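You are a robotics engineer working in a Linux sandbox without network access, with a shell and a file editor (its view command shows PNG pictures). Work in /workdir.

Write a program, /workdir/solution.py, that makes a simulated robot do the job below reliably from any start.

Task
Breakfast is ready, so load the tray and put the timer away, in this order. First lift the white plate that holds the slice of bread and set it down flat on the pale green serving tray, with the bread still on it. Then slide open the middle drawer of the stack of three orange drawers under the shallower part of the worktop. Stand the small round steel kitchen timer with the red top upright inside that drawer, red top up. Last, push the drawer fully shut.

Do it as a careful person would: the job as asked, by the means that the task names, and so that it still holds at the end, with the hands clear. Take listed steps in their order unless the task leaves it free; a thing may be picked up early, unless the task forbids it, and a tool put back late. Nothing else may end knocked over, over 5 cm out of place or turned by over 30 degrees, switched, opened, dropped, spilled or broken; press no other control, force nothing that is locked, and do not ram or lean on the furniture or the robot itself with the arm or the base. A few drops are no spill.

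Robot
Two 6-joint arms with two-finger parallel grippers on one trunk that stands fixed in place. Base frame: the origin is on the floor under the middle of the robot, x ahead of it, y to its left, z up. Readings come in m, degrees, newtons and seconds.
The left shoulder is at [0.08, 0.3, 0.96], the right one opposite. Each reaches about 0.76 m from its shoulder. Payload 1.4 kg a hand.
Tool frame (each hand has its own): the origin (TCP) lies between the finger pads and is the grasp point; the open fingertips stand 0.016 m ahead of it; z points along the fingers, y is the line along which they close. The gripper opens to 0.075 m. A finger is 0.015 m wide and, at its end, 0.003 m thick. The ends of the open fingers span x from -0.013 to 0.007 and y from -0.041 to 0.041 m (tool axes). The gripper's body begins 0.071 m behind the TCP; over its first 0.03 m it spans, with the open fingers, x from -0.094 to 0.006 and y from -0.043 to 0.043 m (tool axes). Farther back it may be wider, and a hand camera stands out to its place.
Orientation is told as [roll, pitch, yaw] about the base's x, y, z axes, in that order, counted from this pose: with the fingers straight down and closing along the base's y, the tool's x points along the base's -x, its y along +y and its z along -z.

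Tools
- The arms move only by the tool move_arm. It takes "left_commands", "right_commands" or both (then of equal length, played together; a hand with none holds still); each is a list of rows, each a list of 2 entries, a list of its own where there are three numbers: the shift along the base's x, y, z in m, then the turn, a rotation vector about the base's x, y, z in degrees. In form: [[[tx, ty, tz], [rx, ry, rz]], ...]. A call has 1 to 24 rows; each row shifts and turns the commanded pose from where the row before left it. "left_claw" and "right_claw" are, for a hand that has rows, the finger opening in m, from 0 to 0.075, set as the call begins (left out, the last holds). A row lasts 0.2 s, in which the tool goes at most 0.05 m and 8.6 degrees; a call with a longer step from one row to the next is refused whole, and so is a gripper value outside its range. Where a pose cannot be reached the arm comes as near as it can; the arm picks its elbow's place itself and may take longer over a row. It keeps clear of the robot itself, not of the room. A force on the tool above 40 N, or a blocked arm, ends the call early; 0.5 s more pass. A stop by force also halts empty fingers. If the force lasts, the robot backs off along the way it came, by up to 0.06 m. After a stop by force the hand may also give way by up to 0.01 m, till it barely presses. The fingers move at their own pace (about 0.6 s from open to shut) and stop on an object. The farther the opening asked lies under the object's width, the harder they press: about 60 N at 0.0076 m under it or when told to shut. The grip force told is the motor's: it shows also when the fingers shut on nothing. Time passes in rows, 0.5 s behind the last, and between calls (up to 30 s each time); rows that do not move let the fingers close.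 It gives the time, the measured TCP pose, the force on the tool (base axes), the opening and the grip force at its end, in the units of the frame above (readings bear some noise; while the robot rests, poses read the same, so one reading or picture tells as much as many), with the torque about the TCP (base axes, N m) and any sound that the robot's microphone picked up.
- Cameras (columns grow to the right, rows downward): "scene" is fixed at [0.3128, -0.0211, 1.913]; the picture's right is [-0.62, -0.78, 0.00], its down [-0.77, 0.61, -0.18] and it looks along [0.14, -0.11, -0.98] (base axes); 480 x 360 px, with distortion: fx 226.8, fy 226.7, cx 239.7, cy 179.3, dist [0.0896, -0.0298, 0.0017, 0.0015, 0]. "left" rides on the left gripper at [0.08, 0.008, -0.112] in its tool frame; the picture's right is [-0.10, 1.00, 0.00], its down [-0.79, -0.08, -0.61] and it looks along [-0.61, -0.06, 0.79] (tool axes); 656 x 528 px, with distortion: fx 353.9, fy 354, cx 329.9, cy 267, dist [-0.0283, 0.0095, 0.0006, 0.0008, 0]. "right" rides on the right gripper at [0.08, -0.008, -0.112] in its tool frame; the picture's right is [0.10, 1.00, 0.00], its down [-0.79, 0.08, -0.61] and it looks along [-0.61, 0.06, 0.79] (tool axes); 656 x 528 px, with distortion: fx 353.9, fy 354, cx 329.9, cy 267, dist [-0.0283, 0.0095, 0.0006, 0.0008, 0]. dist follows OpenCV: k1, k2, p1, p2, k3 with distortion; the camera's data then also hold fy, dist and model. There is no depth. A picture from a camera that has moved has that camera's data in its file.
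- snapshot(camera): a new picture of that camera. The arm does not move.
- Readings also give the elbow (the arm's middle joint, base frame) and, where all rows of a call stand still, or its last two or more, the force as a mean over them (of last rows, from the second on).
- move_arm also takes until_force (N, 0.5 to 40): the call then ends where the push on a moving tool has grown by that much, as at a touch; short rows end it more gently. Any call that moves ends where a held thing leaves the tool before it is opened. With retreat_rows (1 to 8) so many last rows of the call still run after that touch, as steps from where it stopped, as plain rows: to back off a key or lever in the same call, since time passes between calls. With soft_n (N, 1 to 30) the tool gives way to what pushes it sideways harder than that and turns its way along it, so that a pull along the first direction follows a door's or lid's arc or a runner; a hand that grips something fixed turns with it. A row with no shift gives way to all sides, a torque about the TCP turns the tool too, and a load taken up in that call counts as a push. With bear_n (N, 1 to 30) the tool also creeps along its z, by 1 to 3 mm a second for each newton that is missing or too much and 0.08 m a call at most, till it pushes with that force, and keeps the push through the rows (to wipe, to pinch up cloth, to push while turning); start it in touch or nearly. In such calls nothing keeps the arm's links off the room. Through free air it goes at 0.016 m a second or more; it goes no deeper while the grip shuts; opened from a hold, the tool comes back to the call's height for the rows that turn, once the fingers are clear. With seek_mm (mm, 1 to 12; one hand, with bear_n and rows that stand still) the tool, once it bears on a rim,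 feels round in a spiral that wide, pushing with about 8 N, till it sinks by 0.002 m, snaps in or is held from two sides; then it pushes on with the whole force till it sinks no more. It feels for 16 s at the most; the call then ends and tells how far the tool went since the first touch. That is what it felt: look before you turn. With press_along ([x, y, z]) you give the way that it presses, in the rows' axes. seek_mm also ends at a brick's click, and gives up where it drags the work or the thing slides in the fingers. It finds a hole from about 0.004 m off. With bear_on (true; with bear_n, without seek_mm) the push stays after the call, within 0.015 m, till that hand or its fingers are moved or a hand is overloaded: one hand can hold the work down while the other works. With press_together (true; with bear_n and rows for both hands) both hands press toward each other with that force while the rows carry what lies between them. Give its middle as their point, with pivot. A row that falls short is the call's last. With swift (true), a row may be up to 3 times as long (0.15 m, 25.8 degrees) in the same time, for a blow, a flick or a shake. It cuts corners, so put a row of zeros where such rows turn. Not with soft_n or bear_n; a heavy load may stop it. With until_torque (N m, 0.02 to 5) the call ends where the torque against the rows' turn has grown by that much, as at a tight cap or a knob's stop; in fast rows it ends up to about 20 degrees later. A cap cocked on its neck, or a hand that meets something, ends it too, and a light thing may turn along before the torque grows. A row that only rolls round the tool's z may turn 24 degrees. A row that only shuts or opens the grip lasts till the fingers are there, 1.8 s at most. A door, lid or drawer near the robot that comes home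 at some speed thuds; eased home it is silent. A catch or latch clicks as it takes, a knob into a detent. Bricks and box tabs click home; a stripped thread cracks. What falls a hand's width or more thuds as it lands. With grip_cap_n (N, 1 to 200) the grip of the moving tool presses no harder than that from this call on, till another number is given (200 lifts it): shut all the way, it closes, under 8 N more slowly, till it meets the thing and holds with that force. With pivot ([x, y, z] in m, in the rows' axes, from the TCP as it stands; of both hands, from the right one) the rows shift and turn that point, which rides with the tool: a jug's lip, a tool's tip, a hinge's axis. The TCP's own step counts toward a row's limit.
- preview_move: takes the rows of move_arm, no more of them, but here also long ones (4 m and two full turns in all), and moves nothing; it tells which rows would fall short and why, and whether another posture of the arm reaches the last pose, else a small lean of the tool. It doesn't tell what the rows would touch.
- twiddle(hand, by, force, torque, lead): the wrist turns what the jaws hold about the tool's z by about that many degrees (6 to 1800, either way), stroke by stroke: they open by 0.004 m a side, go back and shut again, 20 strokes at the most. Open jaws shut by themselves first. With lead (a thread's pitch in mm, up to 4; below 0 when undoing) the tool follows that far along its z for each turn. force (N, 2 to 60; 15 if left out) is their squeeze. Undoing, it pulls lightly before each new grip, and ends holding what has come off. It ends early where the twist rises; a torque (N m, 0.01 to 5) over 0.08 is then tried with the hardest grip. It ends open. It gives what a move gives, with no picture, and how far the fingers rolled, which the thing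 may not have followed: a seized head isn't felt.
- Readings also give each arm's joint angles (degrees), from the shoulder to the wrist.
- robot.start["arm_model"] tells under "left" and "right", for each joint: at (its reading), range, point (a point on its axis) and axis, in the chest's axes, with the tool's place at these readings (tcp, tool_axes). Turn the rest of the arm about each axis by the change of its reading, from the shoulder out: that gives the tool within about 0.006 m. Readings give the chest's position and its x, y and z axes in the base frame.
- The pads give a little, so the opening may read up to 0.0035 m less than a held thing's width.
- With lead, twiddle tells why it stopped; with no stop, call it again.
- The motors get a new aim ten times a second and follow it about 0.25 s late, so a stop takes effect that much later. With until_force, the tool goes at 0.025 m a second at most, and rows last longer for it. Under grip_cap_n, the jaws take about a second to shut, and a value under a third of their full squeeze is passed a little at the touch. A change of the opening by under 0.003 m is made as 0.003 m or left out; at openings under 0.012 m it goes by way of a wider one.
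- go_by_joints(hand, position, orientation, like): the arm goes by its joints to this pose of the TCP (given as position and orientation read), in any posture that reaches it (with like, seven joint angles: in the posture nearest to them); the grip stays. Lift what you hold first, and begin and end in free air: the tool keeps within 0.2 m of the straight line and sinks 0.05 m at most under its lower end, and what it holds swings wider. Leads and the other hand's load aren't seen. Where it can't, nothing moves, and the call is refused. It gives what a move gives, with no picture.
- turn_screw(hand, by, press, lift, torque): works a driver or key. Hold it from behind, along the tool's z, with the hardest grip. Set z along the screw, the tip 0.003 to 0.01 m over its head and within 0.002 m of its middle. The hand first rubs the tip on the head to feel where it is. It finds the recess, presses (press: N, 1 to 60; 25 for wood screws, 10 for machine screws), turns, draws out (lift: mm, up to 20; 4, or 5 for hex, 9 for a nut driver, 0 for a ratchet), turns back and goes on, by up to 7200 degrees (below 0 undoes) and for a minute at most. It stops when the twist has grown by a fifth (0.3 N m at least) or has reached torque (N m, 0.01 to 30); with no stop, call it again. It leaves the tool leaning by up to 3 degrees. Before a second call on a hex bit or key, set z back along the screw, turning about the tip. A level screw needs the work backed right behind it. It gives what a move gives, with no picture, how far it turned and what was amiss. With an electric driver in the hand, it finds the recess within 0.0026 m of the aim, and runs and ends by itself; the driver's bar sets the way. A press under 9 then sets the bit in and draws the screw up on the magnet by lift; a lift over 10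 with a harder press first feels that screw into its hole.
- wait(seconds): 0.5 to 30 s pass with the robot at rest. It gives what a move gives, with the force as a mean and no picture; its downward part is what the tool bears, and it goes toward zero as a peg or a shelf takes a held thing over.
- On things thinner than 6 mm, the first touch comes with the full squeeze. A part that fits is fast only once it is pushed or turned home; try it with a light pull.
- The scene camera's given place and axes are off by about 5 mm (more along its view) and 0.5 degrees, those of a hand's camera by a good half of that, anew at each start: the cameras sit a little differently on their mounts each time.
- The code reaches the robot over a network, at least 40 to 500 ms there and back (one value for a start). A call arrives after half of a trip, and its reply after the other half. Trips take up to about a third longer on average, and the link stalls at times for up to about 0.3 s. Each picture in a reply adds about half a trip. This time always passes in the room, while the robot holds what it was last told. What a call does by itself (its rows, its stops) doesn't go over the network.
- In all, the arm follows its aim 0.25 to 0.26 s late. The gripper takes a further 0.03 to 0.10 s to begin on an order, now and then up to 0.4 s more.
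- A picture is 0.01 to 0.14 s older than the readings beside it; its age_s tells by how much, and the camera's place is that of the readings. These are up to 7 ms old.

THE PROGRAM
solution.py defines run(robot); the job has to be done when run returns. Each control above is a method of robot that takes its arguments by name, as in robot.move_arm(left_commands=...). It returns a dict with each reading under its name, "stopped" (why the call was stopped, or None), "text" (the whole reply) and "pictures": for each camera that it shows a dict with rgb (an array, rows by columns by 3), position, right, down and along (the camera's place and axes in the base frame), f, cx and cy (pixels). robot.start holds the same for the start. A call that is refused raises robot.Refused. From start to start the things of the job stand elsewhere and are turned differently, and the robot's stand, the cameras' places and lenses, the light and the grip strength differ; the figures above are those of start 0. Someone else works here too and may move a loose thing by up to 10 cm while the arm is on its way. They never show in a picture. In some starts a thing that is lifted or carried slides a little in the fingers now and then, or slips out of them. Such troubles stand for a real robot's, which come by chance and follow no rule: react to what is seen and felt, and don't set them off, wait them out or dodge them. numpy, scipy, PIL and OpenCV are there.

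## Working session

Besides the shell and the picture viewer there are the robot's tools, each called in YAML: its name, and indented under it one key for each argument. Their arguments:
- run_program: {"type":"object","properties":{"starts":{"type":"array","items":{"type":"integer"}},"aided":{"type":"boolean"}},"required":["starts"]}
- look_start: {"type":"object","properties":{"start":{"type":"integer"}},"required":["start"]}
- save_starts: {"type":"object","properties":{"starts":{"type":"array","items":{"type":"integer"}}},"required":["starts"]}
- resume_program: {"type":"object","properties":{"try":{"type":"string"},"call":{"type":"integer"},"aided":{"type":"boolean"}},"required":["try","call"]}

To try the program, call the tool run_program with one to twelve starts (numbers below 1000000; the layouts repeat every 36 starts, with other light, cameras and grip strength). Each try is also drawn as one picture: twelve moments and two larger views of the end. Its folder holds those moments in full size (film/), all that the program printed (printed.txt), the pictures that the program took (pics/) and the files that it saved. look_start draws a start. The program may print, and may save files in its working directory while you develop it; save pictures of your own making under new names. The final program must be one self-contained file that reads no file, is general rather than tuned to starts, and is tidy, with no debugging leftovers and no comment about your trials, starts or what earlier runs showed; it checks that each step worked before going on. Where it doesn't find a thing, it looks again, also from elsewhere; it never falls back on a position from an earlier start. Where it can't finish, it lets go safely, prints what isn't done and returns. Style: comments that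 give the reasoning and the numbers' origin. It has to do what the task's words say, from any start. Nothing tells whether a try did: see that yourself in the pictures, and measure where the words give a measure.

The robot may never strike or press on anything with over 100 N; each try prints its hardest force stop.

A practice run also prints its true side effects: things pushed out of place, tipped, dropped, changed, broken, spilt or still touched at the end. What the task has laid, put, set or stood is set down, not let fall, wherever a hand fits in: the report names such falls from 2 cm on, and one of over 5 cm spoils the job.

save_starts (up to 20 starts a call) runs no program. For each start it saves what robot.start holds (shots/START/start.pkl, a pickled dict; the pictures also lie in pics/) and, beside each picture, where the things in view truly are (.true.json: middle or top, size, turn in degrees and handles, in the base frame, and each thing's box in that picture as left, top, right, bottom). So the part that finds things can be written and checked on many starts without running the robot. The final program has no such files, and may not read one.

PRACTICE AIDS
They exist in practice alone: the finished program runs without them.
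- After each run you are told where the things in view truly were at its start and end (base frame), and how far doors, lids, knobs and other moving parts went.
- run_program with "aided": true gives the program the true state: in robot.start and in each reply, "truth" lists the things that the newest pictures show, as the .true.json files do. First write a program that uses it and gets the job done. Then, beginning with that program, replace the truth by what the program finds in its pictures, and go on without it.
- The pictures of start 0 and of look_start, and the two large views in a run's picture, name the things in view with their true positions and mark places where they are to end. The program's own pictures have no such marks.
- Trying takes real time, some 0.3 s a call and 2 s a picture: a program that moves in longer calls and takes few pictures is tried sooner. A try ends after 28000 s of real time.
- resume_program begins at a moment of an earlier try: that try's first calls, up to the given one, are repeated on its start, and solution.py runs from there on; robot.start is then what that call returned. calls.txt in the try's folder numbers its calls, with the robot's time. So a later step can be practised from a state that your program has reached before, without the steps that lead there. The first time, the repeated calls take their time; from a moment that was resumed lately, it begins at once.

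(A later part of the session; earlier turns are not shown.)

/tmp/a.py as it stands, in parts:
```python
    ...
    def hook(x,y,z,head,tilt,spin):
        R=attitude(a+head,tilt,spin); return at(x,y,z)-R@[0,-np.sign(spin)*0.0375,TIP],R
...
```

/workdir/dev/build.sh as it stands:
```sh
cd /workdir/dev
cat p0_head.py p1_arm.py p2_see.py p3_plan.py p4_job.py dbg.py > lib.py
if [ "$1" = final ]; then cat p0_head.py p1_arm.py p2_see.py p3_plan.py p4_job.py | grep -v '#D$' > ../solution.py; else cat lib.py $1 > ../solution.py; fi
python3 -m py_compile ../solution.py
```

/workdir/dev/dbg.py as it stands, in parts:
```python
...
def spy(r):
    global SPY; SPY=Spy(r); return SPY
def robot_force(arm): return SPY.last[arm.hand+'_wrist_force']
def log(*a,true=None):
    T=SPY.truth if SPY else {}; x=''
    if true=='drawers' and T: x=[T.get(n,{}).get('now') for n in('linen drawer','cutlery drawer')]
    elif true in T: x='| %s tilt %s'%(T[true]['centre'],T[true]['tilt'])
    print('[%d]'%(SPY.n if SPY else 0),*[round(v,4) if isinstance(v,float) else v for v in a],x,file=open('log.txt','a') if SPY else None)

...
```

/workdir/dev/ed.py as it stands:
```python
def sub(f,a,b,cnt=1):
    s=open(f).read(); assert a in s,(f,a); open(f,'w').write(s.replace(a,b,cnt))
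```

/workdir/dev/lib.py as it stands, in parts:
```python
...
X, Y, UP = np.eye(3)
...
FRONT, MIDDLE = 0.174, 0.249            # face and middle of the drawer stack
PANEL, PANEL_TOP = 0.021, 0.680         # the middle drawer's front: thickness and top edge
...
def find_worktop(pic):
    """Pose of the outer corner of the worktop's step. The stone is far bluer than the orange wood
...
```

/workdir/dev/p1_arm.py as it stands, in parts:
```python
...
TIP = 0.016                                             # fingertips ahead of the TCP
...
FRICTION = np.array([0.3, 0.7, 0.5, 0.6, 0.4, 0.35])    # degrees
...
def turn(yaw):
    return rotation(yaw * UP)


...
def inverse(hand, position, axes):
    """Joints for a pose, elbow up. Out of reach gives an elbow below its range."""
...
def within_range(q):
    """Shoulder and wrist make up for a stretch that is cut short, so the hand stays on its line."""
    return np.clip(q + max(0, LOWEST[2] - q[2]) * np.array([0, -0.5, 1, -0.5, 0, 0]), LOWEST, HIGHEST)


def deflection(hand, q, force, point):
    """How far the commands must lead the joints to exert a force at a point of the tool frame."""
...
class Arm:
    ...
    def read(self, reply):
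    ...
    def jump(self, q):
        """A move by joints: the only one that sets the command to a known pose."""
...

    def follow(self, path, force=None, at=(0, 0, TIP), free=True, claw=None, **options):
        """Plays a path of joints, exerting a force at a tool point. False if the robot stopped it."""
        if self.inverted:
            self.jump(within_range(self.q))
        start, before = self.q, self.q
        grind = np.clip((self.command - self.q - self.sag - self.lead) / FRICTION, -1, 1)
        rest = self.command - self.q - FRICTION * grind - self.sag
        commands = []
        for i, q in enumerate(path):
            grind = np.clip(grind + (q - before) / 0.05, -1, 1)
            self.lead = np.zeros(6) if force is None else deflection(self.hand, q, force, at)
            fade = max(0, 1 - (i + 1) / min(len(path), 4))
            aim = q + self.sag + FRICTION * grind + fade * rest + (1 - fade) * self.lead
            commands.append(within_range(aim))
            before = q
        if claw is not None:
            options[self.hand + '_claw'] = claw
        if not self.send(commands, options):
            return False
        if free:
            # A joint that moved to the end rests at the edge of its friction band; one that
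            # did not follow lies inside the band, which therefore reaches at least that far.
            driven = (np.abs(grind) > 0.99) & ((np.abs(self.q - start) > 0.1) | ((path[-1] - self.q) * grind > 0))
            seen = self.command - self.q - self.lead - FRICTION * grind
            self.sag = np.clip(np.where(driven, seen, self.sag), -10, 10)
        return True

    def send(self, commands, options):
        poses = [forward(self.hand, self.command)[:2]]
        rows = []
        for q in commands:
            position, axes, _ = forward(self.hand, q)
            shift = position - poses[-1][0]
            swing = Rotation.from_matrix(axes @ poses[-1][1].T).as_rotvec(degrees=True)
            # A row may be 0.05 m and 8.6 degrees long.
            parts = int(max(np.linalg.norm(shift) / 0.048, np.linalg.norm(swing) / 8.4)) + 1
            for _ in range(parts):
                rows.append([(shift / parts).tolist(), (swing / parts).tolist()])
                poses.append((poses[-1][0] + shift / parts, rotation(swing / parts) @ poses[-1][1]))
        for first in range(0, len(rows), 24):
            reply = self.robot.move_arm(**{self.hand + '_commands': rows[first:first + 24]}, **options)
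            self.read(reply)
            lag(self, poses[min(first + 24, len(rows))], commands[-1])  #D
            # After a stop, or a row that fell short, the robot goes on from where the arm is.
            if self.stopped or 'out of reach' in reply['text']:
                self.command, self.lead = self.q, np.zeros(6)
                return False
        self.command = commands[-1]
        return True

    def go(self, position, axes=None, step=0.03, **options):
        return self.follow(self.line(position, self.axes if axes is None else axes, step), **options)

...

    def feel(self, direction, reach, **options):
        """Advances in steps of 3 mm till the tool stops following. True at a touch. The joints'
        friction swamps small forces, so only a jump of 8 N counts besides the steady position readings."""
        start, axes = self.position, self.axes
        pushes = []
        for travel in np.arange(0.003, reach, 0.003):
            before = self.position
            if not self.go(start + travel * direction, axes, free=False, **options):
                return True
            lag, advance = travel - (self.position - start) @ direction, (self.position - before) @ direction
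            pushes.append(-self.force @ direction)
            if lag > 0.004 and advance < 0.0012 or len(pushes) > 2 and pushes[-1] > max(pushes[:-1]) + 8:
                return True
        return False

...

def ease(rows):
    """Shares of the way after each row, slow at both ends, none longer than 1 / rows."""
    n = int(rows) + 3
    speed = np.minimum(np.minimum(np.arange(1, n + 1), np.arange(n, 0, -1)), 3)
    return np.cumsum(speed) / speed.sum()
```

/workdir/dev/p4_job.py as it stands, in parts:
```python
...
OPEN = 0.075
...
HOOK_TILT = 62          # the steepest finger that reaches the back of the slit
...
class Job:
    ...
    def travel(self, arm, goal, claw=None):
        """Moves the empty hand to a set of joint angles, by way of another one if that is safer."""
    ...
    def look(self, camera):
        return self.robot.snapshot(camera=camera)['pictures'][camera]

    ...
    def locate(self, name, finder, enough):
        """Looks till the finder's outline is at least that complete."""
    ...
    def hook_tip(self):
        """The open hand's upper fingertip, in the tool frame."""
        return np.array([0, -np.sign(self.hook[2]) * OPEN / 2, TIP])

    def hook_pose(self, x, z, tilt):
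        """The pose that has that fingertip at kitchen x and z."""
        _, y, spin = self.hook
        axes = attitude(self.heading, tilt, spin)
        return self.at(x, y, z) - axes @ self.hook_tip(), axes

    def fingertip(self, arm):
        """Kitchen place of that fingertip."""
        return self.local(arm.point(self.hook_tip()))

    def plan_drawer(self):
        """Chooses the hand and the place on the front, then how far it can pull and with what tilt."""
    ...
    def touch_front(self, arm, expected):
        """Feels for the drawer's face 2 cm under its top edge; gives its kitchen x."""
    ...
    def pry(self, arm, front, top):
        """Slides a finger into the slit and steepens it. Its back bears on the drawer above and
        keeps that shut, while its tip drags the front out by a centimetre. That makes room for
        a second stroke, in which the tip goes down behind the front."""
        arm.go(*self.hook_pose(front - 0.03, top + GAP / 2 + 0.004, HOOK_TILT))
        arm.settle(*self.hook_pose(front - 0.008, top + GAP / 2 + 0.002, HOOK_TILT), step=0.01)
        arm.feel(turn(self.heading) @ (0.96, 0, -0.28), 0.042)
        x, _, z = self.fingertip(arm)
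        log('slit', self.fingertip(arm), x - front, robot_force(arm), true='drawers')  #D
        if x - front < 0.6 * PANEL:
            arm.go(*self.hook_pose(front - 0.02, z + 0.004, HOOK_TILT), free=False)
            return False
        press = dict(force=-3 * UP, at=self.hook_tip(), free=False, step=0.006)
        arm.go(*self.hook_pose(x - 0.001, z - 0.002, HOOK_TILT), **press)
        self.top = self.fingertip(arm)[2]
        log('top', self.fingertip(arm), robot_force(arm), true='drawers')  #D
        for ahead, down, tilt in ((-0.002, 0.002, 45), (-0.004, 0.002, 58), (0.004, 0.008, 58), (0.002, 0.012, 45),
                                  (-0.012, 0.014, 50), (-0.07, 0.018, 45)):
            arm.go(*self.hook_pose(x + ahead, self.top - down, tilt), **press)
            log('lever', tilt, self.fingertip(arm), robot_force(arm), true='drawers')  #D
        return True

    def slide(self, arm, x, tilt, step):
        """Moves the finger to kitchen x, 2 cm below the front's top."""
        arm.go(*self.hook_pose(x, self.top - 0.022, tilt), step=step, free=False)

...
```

View /workdir/pics/t.png

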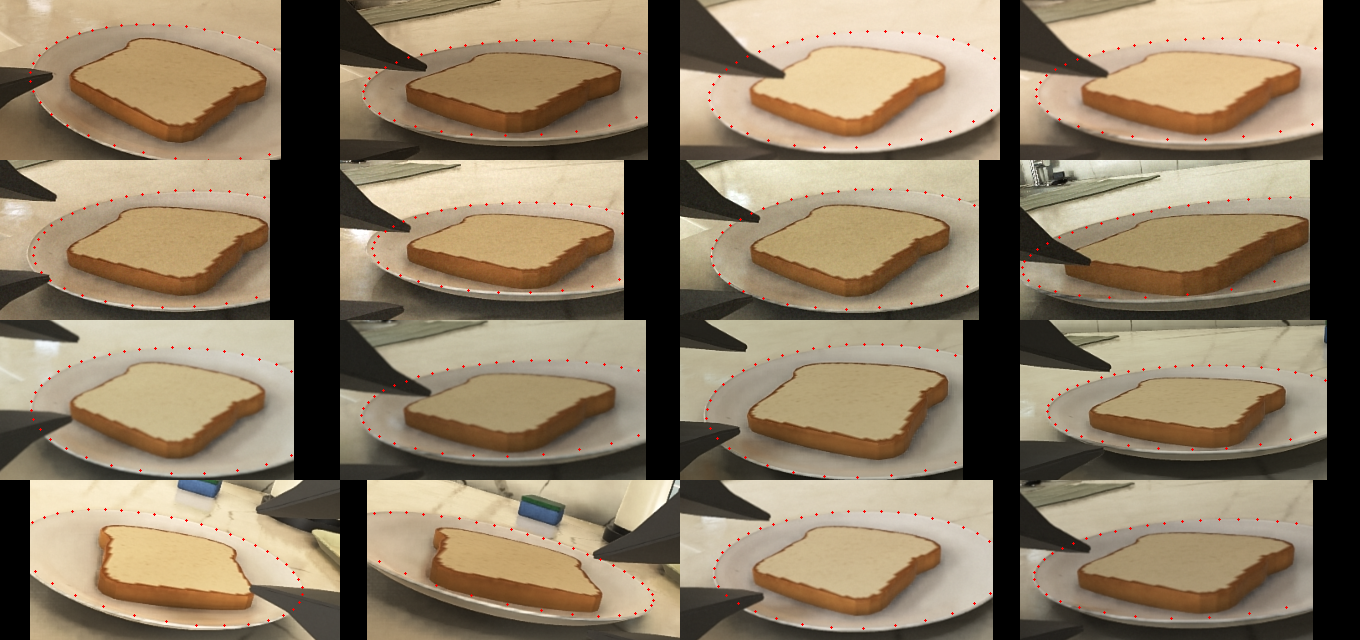

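```bash
cd /workdir/dev; ls ../runs/028_start1013/pics | grep left.png | head -8 | tr '\n' ' '; for r in 1013 1021 1010 1043; do grep -E "locate worktop|plan drawer|\] pull|\] front|\] slit" ../runs/028_start$r/log.txt | head -7| cut -c1-90; done
python3 - <<'EOF'
from ed import sub
s=open('p1_arm.py').read()
i=s.index("    def follow(self, path"); j=s.index("    def send(self")
s=s[:i]+'''    def aims(self, path, force=(0, 0, 0), at=(0, 0, TIP)):
        """For each row of a path of joints: the command, its share that exerts the force (one for
        all rows, or one for each) at a tool point, and the side of each joint's friction band."""
        before = self.q
        grind = np.clip((self.command - self.q - self.sag - self.lead) / FRICTION, -1, 1)
        rest = self.command - self.q - FRICTION * grind - self.sag
        for i, (q, push) in enumerate(zip(path, np.broadcast_to(force, (len(path), 3)))):
            grind = np.clip(grind + (q - before) / 0.05, -1, 1)
            lead = deflection(self.hand, q, push, at)
            fade = max(0, 1 - (i + 1) / min(len(path), 4))
            yield within_range(q + self.sag + FRICTION * grind + fade * rest + (1 - fade) * lead), lead, grind
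            before = q

    def follow(self, path, free=True, claw=None, **load):
        """Plays a path of joints. False if the robot stopped it."""
        if self.inverted:
            self.jump(within_range(self.q))
        start = self.q
        commands, leads, grinds = zip(*self.aims(path, **load))
        self.lead, grind = leads[-1], grinds[-1]
        if not self.send(commands, claw):
            return False
        if free:
            # A joint that moved to the end rests at the edge of its friction band; one that
            # did not follow lies inside the band, which therefore reaches at least that far.
            driven = (np.abs(grind) > 0.99) & ((np.abs(self.q - start) > 0.1) | ((path[-1] - self.q) * grind > 0))
            seen = self.command - self.q - self.lead - FRICTION * grind
            self.sag = np.clip(np.where(driven, seen, self.sag), -4, 4)
        return True

'''+s[j:]
s=s.replace("    def send(self, commands, options):\n","    def send(self, commands, claw=None):\n        options = {} if claw is None else {self.hand + '_claw': claw}\n")
i=s.index("    def feel(self"); j=s.index("def ease(rows)")
s=s[:i]+'''    def feel(self, direction, reach, lag=0.005, **load):
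        """Advances in steps of 3 mm till the tool has fallen that far behind and stands. True at a
        touch. The joints' friction swamps small forces, but the position readings are steady."""
        start = self.position
        travels = np.arange(0.003, reach, 0.003)
        path = [inverse(self.hand, start + travel * direction, self.axes) for travel in travels]
        made = [0, 0]
        for travel, (command, self.lead, _) in zip(travels, list(self.aims(path, **load))):
            if not self.send([command]):
                return True
            made.append((self.position - start) @ direction)
            log('      feel', travel, made[-1], self.position, self.force)  #D
            if travel - made[-1] > lag and made[-1] - made[-3] < 0.0025:
                return True
        return False

    def grip(self, width):
        """Moves the fingers with the arm's command unchanged."""
        self.send([self.command] * 3, width)


'''+s[j:]
open('p1_arm.py','w').write(s)
s=open('p4_job.py').read()
i=s.index("        for ahead, down, tilt in ((-0.002"); j=s.index("    def slide(self")
s=s[:i]+'''        self.lever(arm, 0.002, press)
        for ahead, down in ((-0.004, 0.002), (0.004, 0.008)):
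            arm.go(*self.hook_pose(x + ahead, self.top - down, 58), **press)
            log('lever', 58, self.fingertip(arm), robot_force(arm), true='drawers')  #D
        self.lever(arm, -0.002, press)
        for ahead, down, tilt in ((-0.012, 0.014, 50), (-0.07, 0.018, 45)):
            arm.go(*self.hook_pose(x + ahead, self.top - down, tilt), **press)
            log('lever', tilt, self.fingertip(arm), robot_force(arm), true='drawers')  #D
        return True

    def lever(self, arm, pull, press):
        """Steepens the finger to 48 degrees. It could wedge in the slit, so the command keeps only
        6 degrees ahead of it: 1 N m at the wrist."""
        for _ in range(8):
            x, _, z = self.fingertip(arm)
            tilt = np.degrees(np.arccos(-arm.axes[2, 2]))
            log('   step', tilt, self.fingertip(arm), robot_force(arm), true='drawers')  #D
            if tilt < 48:
                break
            arm.go(*self.hook_pose(x - pull, z - 0.002, tilt - 6), **press)

'''+s[j:]
open('p4_job.py','w').write(s)
EOF
cat > e9.py <<'EOF'

def run(robot):
    robot = spy(robot)
    job = Job(robot)
    pose, quality = find_worktop(job.look('scene'))
    job.corner, job.heading = np.append(pose[:2], 0), pose[2]
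    job.tray = job.locate('tray', job.see_tray, 0.35) if False else np.array([0.8,-0.5,0])
    job.plan_drawer()
    arm = job.arms[job.hook[0]]
    arm.jump(arm.q)
    job.travel(arm, inverse(arm.hand, *job.hook_pose(FRONT - 0.07, PANEL_TOP, HOOK_TILT)), claw=OPEN)
    job.face = front = job.touch_front(arm, FRONT)
    any(job.pry(arm, front, PANEL_TOP + rise) for rise in (0, 0.01, -0.01, 0.02, -0.02, 0.005, -0.005))
EOF
bash build.sh e9.py
```

```text
000_left.png 191_left.png 194_left.png 196_left.png 206_left.png 208_left.png 211_left.png 220_left.png [5] locate worktop [ 0.5593  0.0867 -1.2234] 0.95 
[37] plan drawer ('left', 0.24900000000000003, -90) 0.0344 
[37] pull 0.37 20 
[47] front [0.1577 0.2518 0.654 ] [-20.5, -1.4, 10.7] [-0.0, 0.0]
[65] slit [0.1788 0.2537 0.6823] 0.021 [-21.3, -1.0, 10.8] [0.0, -0.0]
[119] front [0.1583 0.2501 0.6589] [-26.5, -2.9, 15.0] [-0.0, -0.0]
[136] slit [0.1781 0.2516 0.6825] 0.0198 [-16.7, -0.3, 10.9] [0.0, -0.0]
[5] locate worktop [ 0.4994 -0.0618 -0.5907] 0.87 
[39] plan drawer ('left', 0.24900000000000003, -90) 0.0344 
[39] pull 0.37 10 
[56] front [0.18   0.251  0.6544] [-11.6, 0.5, 7.8] [-0.0, 0.0]
[67] slit [0.1805 0.2464 0.6915] 0.0005 [-15.5, 0.7, 7.9] [0.0, -0.0]
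[76] slit [0.1803 0.2496 0.6983] 0.0002 [-17.1, 2.0, 10.1] [0.0, -0.0]
[94] slit [0.2015 0.2479 0.6743] 0.0215 [-17.1, 2.1, 11.3] [0.0, -0.0]
[5] locate worktop [0.5489 0.1011 0.3209] 1.0 
[36] plan drawer ('left', 0.24900000000000003, -90) 0.0344 
[36] pull 0.37 20 
[50] front [0.1685 0.2483 0.6506] [-14.0, 0.2, 8.9] [-0.0, 0.0]
[62] slit [0.1688 0.2507 0.6752] 0.0003 [-12.9, 0.4, 8.6] [-0.0, 0.0]
[74] slit [0.1696 0.2502 0.6974] 0.0011 [-23.8, -2.5, 13.4] [-0.0, 0.0]
[86] slit [0.169  0.2505 0.6607] 0.0004 [-14.7, -1.2, 7.2] [-0.0, 0.0]
[5] locate worktop [ 0.4485  0.0731 -0.8503] 1.0 
[35] plan drawer ('left', 0.24900000000000003, -90) 0.0344 
[35] pull 0.35 0 
[46] front [0.1628 0.2482 0.6519] [-5.4, 0.8, 3.5] [-0.0, 0.0]
[58] slit [0.1631 0.2489 0.6826] 0.0003 [-10.6, -0.5, 7.4] [-0.0, 0.0]
[70] slit [0.1638 0.2491 0.6994] 0.0009 [-15.8, -2.1, 11.6] [-0.0, 0.0]
[78] slit [0.1626 0.2481 0.6729] -0.0002 [-7.0, 0.5, 6.3] [-0.0, 0.0]
```

resume_program:
  try: "028_start1013"
  call: 37
  aided: true

```text
start 1013: the program ran to its end; ended at 145 s after 45 calls; force stops 4, the hardest at 40 N; side effects: linen drawer is still touched; picture: runs/033_start1013/film.png
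truly, at the start (base frame, m): side plate middle [0.75, -0.06, 0.924], turned -90.0 degrees; serving tray top [0.75, -0.387, 0.917], turned 8.0 degrees; linen drawer middle [0.913, 0.342, 0.535], slid to 0.0 (shut 0.0, open 0.4); kitchen timer middle [0.595, 0.04, 0.931], turned -90.0 degrees; dial middle [0.595, 0.04, 0.962], turned to 0.0 degrees (shut 0.0, open 355.0); serving tray middle [0.75, -0.387, 0.923], turned 7.0 degrees; utensil drawer middle [0.757, -0.183, 0.767], slid to 0.0 (shut 0.0, open 0.4); slice of bread middle [0.749, -0.06, 0.927]
truly, at the end (base frame, m): side plate middle [0.785, -0.388, 0.927], turned -107.0 degrees; serving tray top [0.75, -0.387, 0.917], turned 8.0 degrees; linen drawer middle [0.847, 0.342, 0.535], slid to 0.0657 (shut 0.0, open 0.4); kitchen timer middle [0.595, 0.04, 0.931], turned -90.0 degrees; cutlery drawer middle [0.916, 0.342, 0.767], slid to -0.0 (shut 0.0, open 0.4); tea towel middle [0.884, 0.344, 0.452], its own corners [[0.717, 0.458, 0.45], [0.719, 0.453, 0.452], [0.726, 0.454, 0.453], [0.731, 0.454, 0.455]], 26% lying open; disposal switch middle [0.73, 0.633, 0.77], turned to -7.0 degrees (shut -7.0, open 7.0); dial middle [0.595, 0.04, 0.962], turned to 0.0 degrees (shut 0.0, open 355.0)
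truly, parts that move: linen drawer slides from 0 (shut) to 400 (open) mm: 0 at the start, 0 to 65.7 on the way, 65.7 at the end; dial turns from 0 (shut) to 355 (open) degrees: 0 at the start, 0 to 0 on the way, 0 at the end; utensil drawer slides from 0 (shut) to 400 (open) mm: 0 at the start, 0 to 0 on the way, 0 at the end; kettle switch turns from 0 (shut) to 14 (open) degrees: 0 at the start, 0 to 0 on the way, 0 at the end; tea drawer slides from 0 (shut) to 400 (open) mm: 0 at the start, 0 to 0 on the way, 0 at the end; kitchen scale tare button slides from 0 (shut) to 2 (open) mm: -0 at the start, -0 to -0 on the way, -0 at the end; disposal switch turns from -7 (shut) to 7 (open) degrees: -7 at the start, -7 to -7 on the way, -7 at the end; cutlery drawer slides from 0 (shut) to 400 (open) mm: 0 at the start, 0 to 0 on the way, -0 at the end
```

```bash
cd /workdir/runs; cat 033_start1013/log.txt | cut -c1-150; cat 033_start1013/printed.txt
```

```text
[1] plan drawer ('left', 0.24900000000000003, -90) 0.0344 
[1] pull 0.37 20 
[2] travel left [ -1.  79.  98. -59.   1.  90.] direct 
[6]       feel 0.003 0.0033 [0.6659 0.337  0.6329] [-3.3 -0.7  3. ] 
[7]       feel 0.006 0.0063 [0.6689 0.337  0.6316] [-2.1 -1.2  1.6] 
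[8]       feel 0.009 0.0088 [0.6714 0.3371 0.6318] [-3.3 -1.3  3.7] 
[9]       feel 0.012 0.0121 [0.6747 0.3364 0.6321] [-3.6 -0.2  4.6] 
[10]       feel 0.015 0.0155 [0.6781 0.3371 0.6321] [-5.3  0.1  3.9] 
[11]       feel 0.018 0.0176 [0.6802 0.3368 0.6318] [-4.1 -0.5  4.8] 
[12]       feel 0.021 0.0207 [0.6833 0.3368 0.6321] [-7.  -0.9  6.6] 
[13]       feel 0.024 0.0235 [0.6861 0.3369 0.6316] [-4.3 -0.3  3.5] 
[14]       feel 0.027 0.0267 [0.6893 0.3369 0.6321] [-5.  -0.2  4.4] 
[15]       feel 0.03 0.0276 [0.6902 0.3371 0.6314] [-9.5 -0.8  6.1] 
[16]       feel 0.033 0.0279 [0.6905 0.3371 0.6301] [-15.3  -1.7  10.7] 
[16] front [0.1704 0.2498 0.6557] [-15.3, -1.7, 10.7] [-0.0, 0.0]
[23]       feel 0.003 0.0058 [0.6886 0.3379 0.671 ] [-6.8 -0.1  6.1] 
[24]       feel 0.006 0.0075 [0.6897 0.3373 0.6688] [-5.4  0.2  4.7] 
[25]       feel 0.009 0.011 [0.6934 0.3382 0.669 ] [-7.1  0.2  6.3] 
[26]       feel 0.012 0.0137 [0.6961 0.3378 0.6685] [-7.9  0.2  5.2] 
[27]       feel 0.015 0.0163 [0.6983 0.3373 0.6669] [-5.3 -0.2  4.3] 
[28]       feel 0.018 0.0205 [0.7019 0.3373 0.6643] [-5.1 -0.2  4.8] 
[29]       feel 0.021 0.0226 [0.7037 0.3374 0.6629] [-4.9 -0.1  3.6] 
[30]       feel 0.024 0.0255 [0.7062 0.3368 0.6609] [-7.6 -0.2  4.5] 
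[31]       feel 0.027 0.0286 [0.7088 0.3369 0.659 ] [-8.9  0.   5.7] 
[32]       feel 0.03 0.0307 [0.7106 0.3373 0.6576] [-5.1  0.3  5. ] 
[33]       feel 0.033 0.0312 [0.711  0.3372 0.6572] [-17.1  -0.2   9. ] 
[34]       feel 0.036 0.0323 [0.712  0.337  0.6566] [-26.4  -2.5  13.9] 
[35] STOP stopped in row 1 (left hand): the force on the tool passed its limit at 40 N (the readings are from after the stop); the commanded 
[35] slit [0.1912 0.2501 0.6837] 0.0208 [-2.5, -1.4, 0.4] [0.0, -0.0]
[36] top [0.1907 0.2501 0.6815] [-9.0, -1.9, 5.3] [0.0, -0.0]
[36]    step 62.0023 [0.1907 0.2501 0.6815] [-9.0, -1.9, 5.3] [0.0, -0.0]
[37]    step 57.9035 [0.1898 0.2495 0.681 ] [-8.1, -1.9, 1.3] [0.0006, -0.0]
[38]    step 52.5096 [0.1878 0.2494 0.6794] [-12.6, -2.6, 3.7] [0.0052, -0.0]
[39] STOP stopped in row 8 (left hand): the force on the tool passed its limit at 40 N (the readings are from after the stop); the commanded 
[39]    step 47.6288 [0.1843 0.2488 0.6797] [-2.5, -0.4, 2.2] [0.0086, -0.0]
[40] lever 58 [0.1881 0.2473 0.6774] [0.6, -0.2, 4.7] [0.0087, -0.0]
[41] STOP stopped in row 4 (left hand): the force on the tool passed its limit at 40 N (the readings are from after the stop); the commanded 
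[41] lever 58 [0.1902 0.2466 0.6782] [-1.3, -1.1, 0.2] [0.0088, -0.0]
[41]    step 58.5005 [0.1902 0.2466 0.6782] [-1.3, -1.1, 0.2] [0.0088, -0.0]
[42]    step 51.9055 [0.1894 0.247  0.6756] [-24.9, -4.4, 12.2] [0.0092, -0.0]
[43] STOP stopped in row 6 (left hand): the force on the tool passed its limit at 40 N (the readings are from after the stop); the commanded 
[43]    step 47.8039 [0.1867 0.2465 0.676 ] [-0.2, -1.3, 0.1] [0.0122, -0.0]
[44] lever 50 [0.1863 0.2452 0.6742] [2.6, -0.9, 3.4] [0.0133, -0.0]
[45] lever 45 [0.1329 0.2423 0.6737] [5.8, 1.1, -0.6] [0.0657, -0.0]
```

```bash
cd /workdir/dev; python3 - <<'EOF'
s=open('p1_arm.py').read()
i=s.index("    def feel(self"); j=s.index("    def grip(self")
s=s[:i]+'''    def feel(self, direction, reach, firm=1, **load):
        """Advances in steps of 3 mm. True at a touch: where the arm is soft, the tool stands 5 mm
        behind its command; where it is stiff (up to 5 N a mm), the push has grown by 8 N, twice what
        friction varies by. Both limits are multiplied by firm."""
        start = self.position
        travels = np.arange(0.003, reach, 0.003)
        path = [inverse(self.hand, start + travel * direction, self.axes) for travel in travels]
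        made, pushes = [0, 0], []
        for travel, (command, self.lead, _) in zip(travels, list(self.aims(path, **load))):
            if not self.send([command]):
                return True
            made.append((self.position - start) @ direction)
            pushes.append(-self.force @ direction)
            log('      feel', travel, made[-1], self.position, self.force)  #D
            stands = travel - made[-1] > 0.005 * firm and made[-1] - made[-3] < 0.003
            if stands or len(pushes) > 2 and pushes[-1] > np.median(pushes[:-1]) + 8 * firm:
                return True
        return False

'''+s[j:]
open('p1_arm.py','w').write(s)
s=open('p4_job.py').read()
i=s.index("        arm.feel(turn(self.heading) @ (0.96"); j=s.index("    def slide(self")
s=s[:i]+'''        inward = turn(self.heading) @ (0.96, 0, -0.28)
        arm.feel(inward, 0.042)
        x, _, z = self.fingertip(arm)
        log('slit', self.fingertip(arm), x - front, robot_force(arm), true='drawers')  #D
        if x - front < 0.6 * PANEL:
            arm.go(*self.hook_pose(front - 0.02, z + 0.004, HOOK_TILT), free=False)
            return False
        press = dict(force=-3 * UP, at=self.hook_tip())
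        arm.go(*self.hook_pose(x - 0.002, z - 0.001, HOOK_TILT), free=False, **press)
        self.top = self.fingertip(arm)[2]
        log('top', self.fingertip(arm), robot_force(arm), true='drawers')  #D
        self.lever(arm, press)
        arm.go(*self.hook_pose(x - 0.011, self.top, 58), step=0.01, free=False, **press)
        log('flat', self.fingertip(arm), robot_force(arm), true='drawers')  #D
        arm.feel(inward, 0.02, **press)
        self.lever(arm, press)
        for ahead, down, tilt in ((-0.014, 0.012, 48), (-0.07, 0.018, 45)):
            arm.go(*self.hook_pose(x + ahead, self.top - down, tilt), step=0.006, free=False, **press)
            log('lever', tilt, self.fingertip(arm), robot_force(arm), true='drawers')  #D
        return True

    def lever(self, arm, press):
        """Steepens the finger to 47 degrees. It could wedge in the slit, so each small step starts
        from where the finger has got to, and no force builds up."""
        for _ in range(9):
            x, _, z = self.fingertip(arm)
            tilt = np.degrees(np.arccos(-arm.axes[2, 2]))
            log('   step', tilt, self.fingertip(arm), robot_force(arm), true='drawers')  #D
            if tilt < 47:
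                break
            arm.go(*self.hook_pose(x - 0.001, z, tilt - 3), free=False, **press)

'''+s[j:]
open('p4_job.py','w').write(s)
EOF
bash build.sh e9.py
```

```text
(no output)
```

resume_program:
  try: "028_start1013"
  call: 37
  aided: true

```text
start 1013: the program ran to its end; ended at 157 s after 58 calls; force stops 0; side effects: none; picture: runs/034_start1013/film.png
truly, at the start (base frame, m): side plate middle [0.75, -0.06, 0.924], turned -90.0 degrees; serving tray top [0.75, -0.387, 0.917], turned 8.0 degrees; linen drawer middle [0.913, 0.342, 0.535], slid to 0.0 (shut 0.0, open 0.4); kitchen timer middle [0.595, 0.04, 0.931], turned -90.0 degrees; dial middle [0.595, 0.04, 0.962], turned to 0.0 degrees (shut 0.0, open 355.0); serving tray middle [0.75, -0.387, 0.923], turned 7.0 degrees; utensil drawer middle [0.757, -0.183, 0.767], slid to 0.0 (shut 0.0, open 0.4); slice of bread middle [0.749, -0.06, 0.927]
truly, at the end (base frame, m): side plate middle [0.785, -0.388, 0.927], turned -107.0 degrees; serving tray top [0.75, -0.387, 0.917], turned 8.0 degrees; linen drawer middle [0.906, 0.342, 0.535], slid to 0.0065 (shut 0.0, open 0.4); kitchen timer middle [0.595, 0.04, 0.931], turned -90.0 degrees; cutlery drawer middle [0.916, 0.342, 0.767], slid to -0.0 (shut 0.0, open 0.4); disposal switch middle [0.73, 0.633, 0.77], turned to -7.0 degrees (shut -7.0, open 7.0); dial middle [0.595, 0.04, 0.962], turned to 0.0 degrees (shut 0.0, open 355.0)
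truly, parts that move: linen drawer slides from 0 (shut) to 400 (open) mm: 0 at the start, 0 to 6.5 on the way, 6.5 at the end; dial turns from 0 (shut) to 355 (open) degrees: 0 at the start, 0 to 0 on the way, 0 at the end; utensil drawer slides from 0 (shut) to 400 (open) mm: 0 at the start, 0 to 0 on the way, 0 at the end; disposal switch turns from -7 (shut) to 7 (open) degrees: -7 at the start, -7 to -7 on the way, -7 at the end; cutlery drawer slides from 0 (shut) to 400 (open) mm: 0 at the start, 0 to 0 on the way, -0 at the end
```

```bash
cd /workdir/runs; tail -n +22 034_start1013/log.txt | cut -c1-150; cat 034_start1013/printed.txt
```

```text
[29]       feel 0.021 0.0219 [0.7045 0.3346 0.6622] [-8.1  0.3  6.6] 
[30]       feel 0.024 0.0247 [0.7069 0.3355 0.6607] [-6.7 -0.1  3.3] 
[31]       feel 0.027 0.0274 [0.7093 0.335  0.659 ] [-6.2  0.5  4.3] 
[32]       feel 0.03 0.0293 [0.7109 0.3352 0.6577] [-8.8 -0.8  5.4] 
[33]       feel 0.033 0.0299 [0.7112 0.3357 0.6569] [-18.   -1.2   8.8] 
[33] slit [0.1911 0.2487 0.6824] 0.0207 [-18.0, -1.2, 8.8] [0.0, -0.0]
[34] top [0.1888 0.2494 0.6811] [4.9, -1.6, 0.1] [0.0002, -0.0]
[34]    step 62.3002 [0.1888 0.2494 0.6811] [4.9, -1.6, 0.1] [0.0002, -0.0]
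[35]    step 59.5005 [0.1878 0.2474 0.681 ] [0.0, 0.6, 1.5] [0.0002, -0.0]
[36]    step 56.8 [0.1869 0.2496 0.6817] [1.4, -0.4, 0.4] [0.0002, -0.0]
[37]    step 54.805 [0.1867 0.2466 0.682 ] [-0.5, 0.1, -0.9] [0.0005, -0.0]
[38]    step 53.411 [0.1861 0.2496 0.6817] [-7.9, -2.4, 0.0] [0.001, -0.0]
[39]    step 52.8191 [0.1858 0.2495 0.6815] [-5.9, -2.2, -0.9] [0.0011, -0.0]
[40]    step 52.4243 [0.1851 0.2497 0.6814] [-7.5, -2.3, -0.8] [0.0012, -0.0]
[41]    step 52.3297 [0.1851 0.2492 0.6815] [-4.4, -1.8, -0.6] [0.0013, -0.0]
[42]    step 52.0301 [0.1851 0.2494 0.6817] [-2.4, -2.2, -4.5] [0.0014, -0.0]
[44] flat [0.1801 0.2498 0.6806] [-1.1, -0.3, 5.5] [0.0018, -0.0]
[45]       feel 0.003 0.0026 [0.7013 0.337  0.657 ] [-6.6 -0.5  7.7] 
[46]       feel 0.006 0.006 [0.7048 0.3373 0.6571] [-5.3 -1.   7.5] 
[47]       feel 0.009 0.0089 [0.7076 0.3377 0.6564] [-14.3  -1.5  11.6] 
[47]    step 58.6002 [0.1889 0.2507 0.6801] [-14.3, -1.5, 11.6] [-0.0, -0.0]
[48]    step 57.5027 [0.1884 0.2478 0.6814] [3.5, -0.2, -3.2] [0.0003, -0.0]
[49]    step 56.3098 [0.1879 0.2505 0.681 ] [-2.5, -1.6, 1.4] [0.0008, -0.0]
[50]    step 55.7193 [0.1877 0.2501 0.6816] [-4.5, -1.3, -0.6] [0.001, -0.0]
[51]    step 55.4217 [0.1877 0.2501 0.6816] [-4.6, -2.2, -2.3] [0.0011, -0.0]
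[52]    step 55.3242 [0.1876 0.2502 0.6814] [-4.8, -1.4, -1.9] [0.0011, -0.0]
[53]    step 55.3242 [0.1876 0.2503 0.6814] [-6.6, -2.6, -1.7] [0.0011, -0.0]
[54]    step 55.1268 [0.1876 0.2503 0.6813] [-8.6, -1.9, -1.1] [0.0011, -0.0]
[55]    step 54.927 [0.1875 0.2503 0.6812] [-10.2, -1.7, 0.6] [0.0012, -0.0]
[57] lever 48 [0.1856 0.2503 0.6804] [-5.4, -1.4, -1.7] [0.0022, -0.0]
[58] lever 45 [0.0997 0.2482 0.6334] [3.2, 0.7, -3.3] [0.0065, -0.0]
```

```bash
cd /workdir/dev; python3 - <<'EOF'
s=open('p4_job.py').read()
i=s.index("    def lever(self"); j=s.index("    def slide(self")
s=s[:i]+'''    def lever(self, arm, press):
        """Steepens the finger to 46 degrees. That wedges it in the slit, so each small step starts
        from where the finger has got to, and draws it back by 1 mm for each degree that it lags."""
        aim = HOOK_TILT
        for _ in range(9):
            x, _, z = self.fingertip(arm)
            tilt = np.degrees(np.arccos(-arm.axes[2, 2]))
            log('   step', tilt, self.fingertip(arm), robot_force(arm), true='drawers')  #D
            if tilt < 46:
                break
            back, aim = 0.0005 + 0.001 * max(0, tilt - aim), tilt - 4
            arm.go(*self.hook_pose(x - back, z + 0.5 * back, aim), free=False, **press)

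'''+s[j:]
open('p4_job.py','w').write(s)
EOF
bash build.sh e9.py
```

```text
(no output)
```

resume_program:
  try: "028_start1013"
  call: 37
  aided: true

```text
start 1013: the program ran to its end; ended at 151 s after 53 calls; force stops 0; side effects: linen drawer is still touched; picture: runs/035_start1013/film.png
truly, at the start (base frame, m): side plate middle [0.75, -0.06, 0.924], turned -90.0 degrees; serving tray top [0.75, -0.387, 0.917], turned 8.0 degrees; linen drawer middle [0.913, 0.342, 0.535], slid to 0.0 (shut 0.0, open 0.4); kitchen timer middle [0.595, 0.04, 0.931], turned -90.0 degrees; dial middle [0.595, 0.04, 0.962], turned to 0.0 degrees (shut 0.0, open 355.0); serving tray middle [0.75, -0.387, 0.923], turned 7.0 degrees; utensil drawer middle [0.757, -0.183, 0.767], slid to 0.0 (shut 0.0, open 0.4); slice of bread middle [0.749, -0.06, 0.927]
truly, at the end (base frame, m): side plate middle [0.785, -0.388, 0.927], turned -107.0 degrees; serving tray top [0.75, -0.387, 0.917], turned 8.0 degrees; linen drawer middle [0.852, 0.342, 0.535], slid to 0.0609 (shut 0.0, open 0.4); kitchen timer middle [0.595, 0.04, 0.931], turned -90.0 degrees; cutlery drawer middle [0.916, 0.342, 0.767], slid to -0.0 (shut 0.0, open 0.4); tea towel middle [0.889, 0.344, 0.452], its own corners [[0.722, 0.458, 0.45], [0.724, 0.453, 0.452], [0.731, 0.454, 0.453], [0.735, 0.454, 0.455]], 26% lying open; disposal switch middle [0.73, 0.633, 0.77], turned to -7.0 degrees (shut -7.0, open 7.0); dial middle [0.595, 0.04, 0.962], turned to 0.0 degrees (shut 0.0, open 355.0)
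truly, parts that move: linen drawer slides from 0 (shut) to 400 (open) mm: 0 at the start, 0 to 60.9 on the way, 60.9 at the end; dial turns from 0 (shut) to 355 (open) degrees: 0 at the start, 0 to 0 on the way, 0 at the end; utensil drawer slides from 0 (shut) to 400 (open) mm: 0 at the start, 0 to 0 on the way, 0 at the end; disposal switch turns from -7 (shut) to 7 (open) degrees: -7 at the start, -7 to -7 on the way, -7 at the end; cutlery drawer slides from 0 (shut) to 400 (open) mm: 0 at the start, 0 to 0 on the way, -0 at the end
```

```bash
cd /workdir/runs; sed -n '/\] slit/,$p' 035_start1013/log.txt | cut -c1-150; cat 035_start1013/printed.txt
```

```text
[32] slit [0.1906 0.2484 0.6827] 0.0206 [-12.7, -1.8, 8.7] [0.0, -0.0]
[33] top [0.1884 0.2473 0.6808] [-2.5, -0.3, 6.7] [0.0002, -0.0]
[33]    step 62.1004 [0.1884 0.2473 0.6808] [-2.5, -0.3, 6.7] [0.0002, -0.0]
[34]    step 58.5005 [0.1876 0.2492 0.6818] [5.6, 0.4, -1.9] [0.0001, -0.0]
[35]    step 55.7021 [0.1869 0.2481 0.6816] [-5.5, -0.7, 1.6] [0.0005, -0.0]
[36]    step 53.6126 [0.186  0.2486 0.6817] [-2.9, -2.0, -1.2] [0.0012, -0.0]
[37]    step 52.5217 [0.1856 0.249  0.6822] [-0.2, -2.1, -5.7] [0.0016, -0.0]
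[38]    step 49.5215 [0.1825 0.2483 0.6817] [-2.9, -1.1, 1.0] [0.0037, -0.0]
[39]    step 47.7257 [0.1821 0.2491 0.6817] [-16.9, -1.4, 4.2] [0.0043, -0.0]
[40]    step 44.6256 [0.1799 0.2492 0.6818] [-13.8, -0.6, 5.0] [0.006, -0.0]
[41] flat [0.1799 0.2478 0.681 ] [1.3, 0.0, 4.9] [0.0059, -0.0]
[42]       feel 0.003 0.0031 [0.7015 0.336  0.6569] [-9.3  0.2  9.4] 
[43]       feel 0.006 0.0056 [0.7042 0.335  0.6573] [-5.5 -0.1  6.1] 
[44]       feel 0.009 0.0089 [0.7072 0.3362 0.6555] [-7.2 -0.5  7.9] 
[45]       feel 0.012 0.0098 [0.708  0.3359 0.6552] [-12.6  -0.9  10.2] 
[46]       feel 0.015 0.0105 [0.7086 0.3361 0.6548] [-25.8  -2.2  16.4] 
[46]    step 58.4077 [0.1899 0.2489 0.6784] [-25.8, -2.2, 16.4] [0.0033, -0.0]
[47]    step 55.5002 [0.1884 0.2488 0.6793] [-6.4, -0.6, 3.6] [0.004, -0.0]
[48]    step 52.5 [0.1864 0.2486 0.6799] [-0.6, -1.3, -0.4] [0.0057, -0.0]
[49]    step 49.6036 [0.1849 0.2485 0.6798] [-8.2, -0.6, 2.2] [0.0069, -0.0]
[50]    step 46.6186 [0.183  0.2486 0.6795] [-11.0, -1.9, 3.9] [0.0081, -0.0]
[51]    step 42.5024 [0.1807 0.2484 0.6787] [-4.4, -2.4, 2.4] [0.0114, -0.0]
[52] lever 48 [0.1821 0.2469 0.6766] [-3.9, -0.7, 7.2] [0.0119, -0.0]
[53] lever 45 [0.1322 0.2487 0.6777] [4.7, -0.1, 0.5] [0.0609, -0.0]
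```

```bash
cd /workdir/dev; python3 - <<'EOF'
s=open('p4_job.py').read()
i=s.index("        press = dict(force=-3 * UP"); j=s.index("    def slide(self")
s=s[:i]+'''        press = dict(force=-3 * UP, at=self.hook_tip(), free=False)
        for stroke in range(4):
            arm.go(*self.hook_pose(x - 0.002, z - 0.001 - 0.002 * bool(stroke), HOOK_TILT), **press)
            if not stroke:
                self.top = self.fingertip(arm)[2]
            behind = self.fingertip(arm)[2] < self.top - 0.003
            log('top', self.fingertip(arm), behind, robot_force(arm), true='drawers')  #D
            self.lever(arm, press)
            if behind:
                break
            arm.go(*self.hook_pose(x - 0.012, self.top + 0.003, HOOK_TILT), step=0.015, free=False)
            log('flat', self.fingertip(arm), robot_force(arm), true='drawers')  #D
            arm.go(*self.hook_pose(x - 0.002, self.top + 0.001, HOOK_TILT), free=False)
            log('in', self.fingertip(arm), robot_force(arm), true='drawers')  #D
        for back in (0.018, 0.07):
            arm.go(*self.hook_pose(x - back, self.top - 0.015, 45), step=0.006, **press)
            log('lever', self.fingertip(arm), robot_force(arm), true='drawers')  #D
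        return True

    def lever(self, arm, press):
        """Steepens the finger to 43 degrees. That wedges it in the slit, so each small step starts
        from where the finger has got to, and draws it back by 1 mm for each degree that it lags."""
        aim = HOOK_TILT
        for _ in range(10):
            x, _, z = self.fingertip(arm)
            tilt = np.degrees(np.arccos(-arm.axes[2, 2]))
            log('   step', tilt, self.fingertip(arm), robot_force(arm), true='drawers')  #D
            if tilt < 43:
                break
            back, aim = 0.0005 + 0.001 * max(0, tilt - aim), tilt - 4
            arm.go(*self.hook_pose(x - back, z + 0.5 * back, aim), **press)

'''+s[j:]
s=s.replace("""        inward = turn(self.heading) @ (0.96, 0, -0.28)
        arm.feel(inward, 0.042)
""","""        arm.feel(turn(self.heading) @ (0.96, 0, -0.28), 0.042)
""")
open('p4_job.py','w').write(s)
EOF
bash build.sh e9.py
```

```text
(no output)
```

resume_program:
  try: "028_start1013"
  call: 37
  aided: true

```text
start 1013: the program ran to its end; ended at 148 s after 49 calls; force stops 0; side effects: linen drawer is still touched; picture: runs/036_start1013/film.png
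truly, at the start (base frame, m): side plate middle [0.75, -0.06, 0.924], turned -90.0 degrees; serving tray top [0.75, -0.387, 0.917], turned 8.0 degrees; linen drawer middle [0.913, 0.342, 0.535], slid to 0.0 (shut 0.0, open 0.4); kitchen timer middle [0.595, 0.04, 0.931], turned -90.0 degrees; dial middle [0.595, 0.04, 0.962], turned to 0.0 degrees (shut 0.0, open 355.0); serving tray middle [0.75, -0.387, 0.923], turned 7.0 degrees; utensil drawer middle [0.757, -0.183, 0.767], slid to 0.0 (shut 0.0, open 0.4); slice of bread middle [0.749, -0.06, 0.927]
truly, at the end (base frame, m): side plate middle [0.785, -0.388, 0.927], turned -107.0 degrees; serving tray top [0.75, -0.387, 0.917], turned 8.0 degrees; linen drawer middle [0.844, 0.342, 0.535], slid to 0.0689 (shut 0.0, open 0.4); kitchen timer middle [0.595, 0.04, 0.931], turned -90.0 degrees; cutlery drawer middle [0.916, 0.342, 0.767], slid to -0.0 (shut 0.0, open 0.4); tea towel middle [0.881, 0.344, 0.452], its own corners [[0.714, 0.458, 0.45], [0.716, 0.453, 0.452], [0.723, 0.454, 0.453], [0.728, 0.454, 0.455]], 26% lying open; disposal switch middle [0.73, 0.633, 0.77], turned to -7.0 degrees (shut -7.0, open 7.0); dial middle [0.595, 0.04, 0.962], turned to 0.0 degrees (shut 0.0, open 355.0)
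truly, parts that move: linen drawer slides from 0 (shut) to 400 (open) mm: 0 at the start, 0 to 68.9 on the way, 68.9 at the end; dial turns from 0 (shut) to 355 (open) degrees: 0 at the start, 0 to 0 on the way, 0 at the end; utensil drawer slides from 0 (shut) to 400 (open) mm: 0 at the start, 0 to 0 on the way, 0 at the end; disposal switch turns from -7 (shut) to 7 (open) degrees: -7 at the start, -7 to -7 on the way, -7 at the end; cutlery drawer slides from 0 (shut) to 400 (open) mm: 0 at the start, 0 to 0 on the way, -0 at the end
```

resume_program:
  try: "028_start1043"
  call: 35
  aided: true

```text
start 1043: the program ran to its end; ended at 185 s after 92 calls; force stops 0; side effects: linen drawer is still touched; picture: runs/037_start1043/film.png
truly, at the start (base frame, m): side plate middle [0.65, -0.06, 0.924], turned -90.0 degrees; serving tray top [0.687, -0.409, 0.917], turned 1.0 degrees; linen drawer middle [0.813, 0.342, 0.535], slid to 0.0 (shut 0.0, open 0.4); kitchen timer middle [0.495, 0.04, 0.931], turned -90.0 degrees; dial middle [0.495, 0.04, 0.962], turned to 0.0 degrees (shut 0.0, open 355.0); utensil drawer middle [0.657, -0.183, 0.767], slid to 0.0 (shut 0.0, open 0.4); serving tray middle [0.687, -0.409, 0.923], turned 0.0 degrees; slice of bread middle [0.649, -0.06, 0.927]; disposal switch middle [0.63, 0.633, 0.77], turned to -7.0 degrees (shut -7.0, open 7.0); cutlery drawer middle [0.816, 0.342, 0.767], slid to 0.0 (shut 0.0, open 0.4)
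truly, at the end (base frame, m): side plate middle [0.737, -0.409, 0.927], turned -109.0 degrees; serving tray top [0.687, -0.409, 0.917], turned 1.0 degrees; linen drawer middle [0.747, 0.342, 0.535], slid to 0.0653 (shut 0.0, open 0.4); kitchen timer middle [0.495, 0.04, 0.931], turned -90.0 degrees; cutlery drawer middle [0.816, 0.342, 0.767], slid to -0.0 (shut 0.0, open 0.4); tea towel middle [0.785, 0.344, 0.452], its own corners [[0.618, 0.458, 0.45], [0.62, 0.453, 0.452], [0.626, 0.454, 0.453], [0.631, 0.454, 0.455]], 26% lying open; disposal switch middle [0.63, 0.633, 0.77], turned to -7.0 degrees (shut -7.0, open 7.0); dial middle [0.495, 0.04, 0.962], turned to 0.0 degrees (shut 0.0, open 355.0)
truly, parts that move: linen drawer slides from 0 (shut) to 400 (open) mm: 0 at the start, 0 to 65.3 on the way, 65.3 at the end; dial turns from 0 (shut) to 355 (open) degrees: 0 at the start, 0 to 0 on the way, 0 at the end; utensil drawer slides from 0 (shut) to 400 (open) mm: 0 at the start, 0 to 0 on the way, 0 at the end; disposal switch turns from -7 (shut) to 7 (open) degrees: -7 at the start, -7 to -7 on the way, -7 at the end; cutlery drawer slides from 0 (shut) to 400 (open) mm: 0 at the start, 0 to 0 on the way, -0 at the end; kettle switch turns from 0 (shut) to 14 (open) degrees: 0 at the start, 0 to 0 on the way, 0 at the end; tea drawer slides from 0 (shut) to 400 (open) mm: 0 at the start, 0 to 0 on the way, 0 at the end; kitchen scale tare button slides from 0 (shut) to 2 (open) mm: -0 at the start, -0 to -0 on the way, -0 at the end
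```

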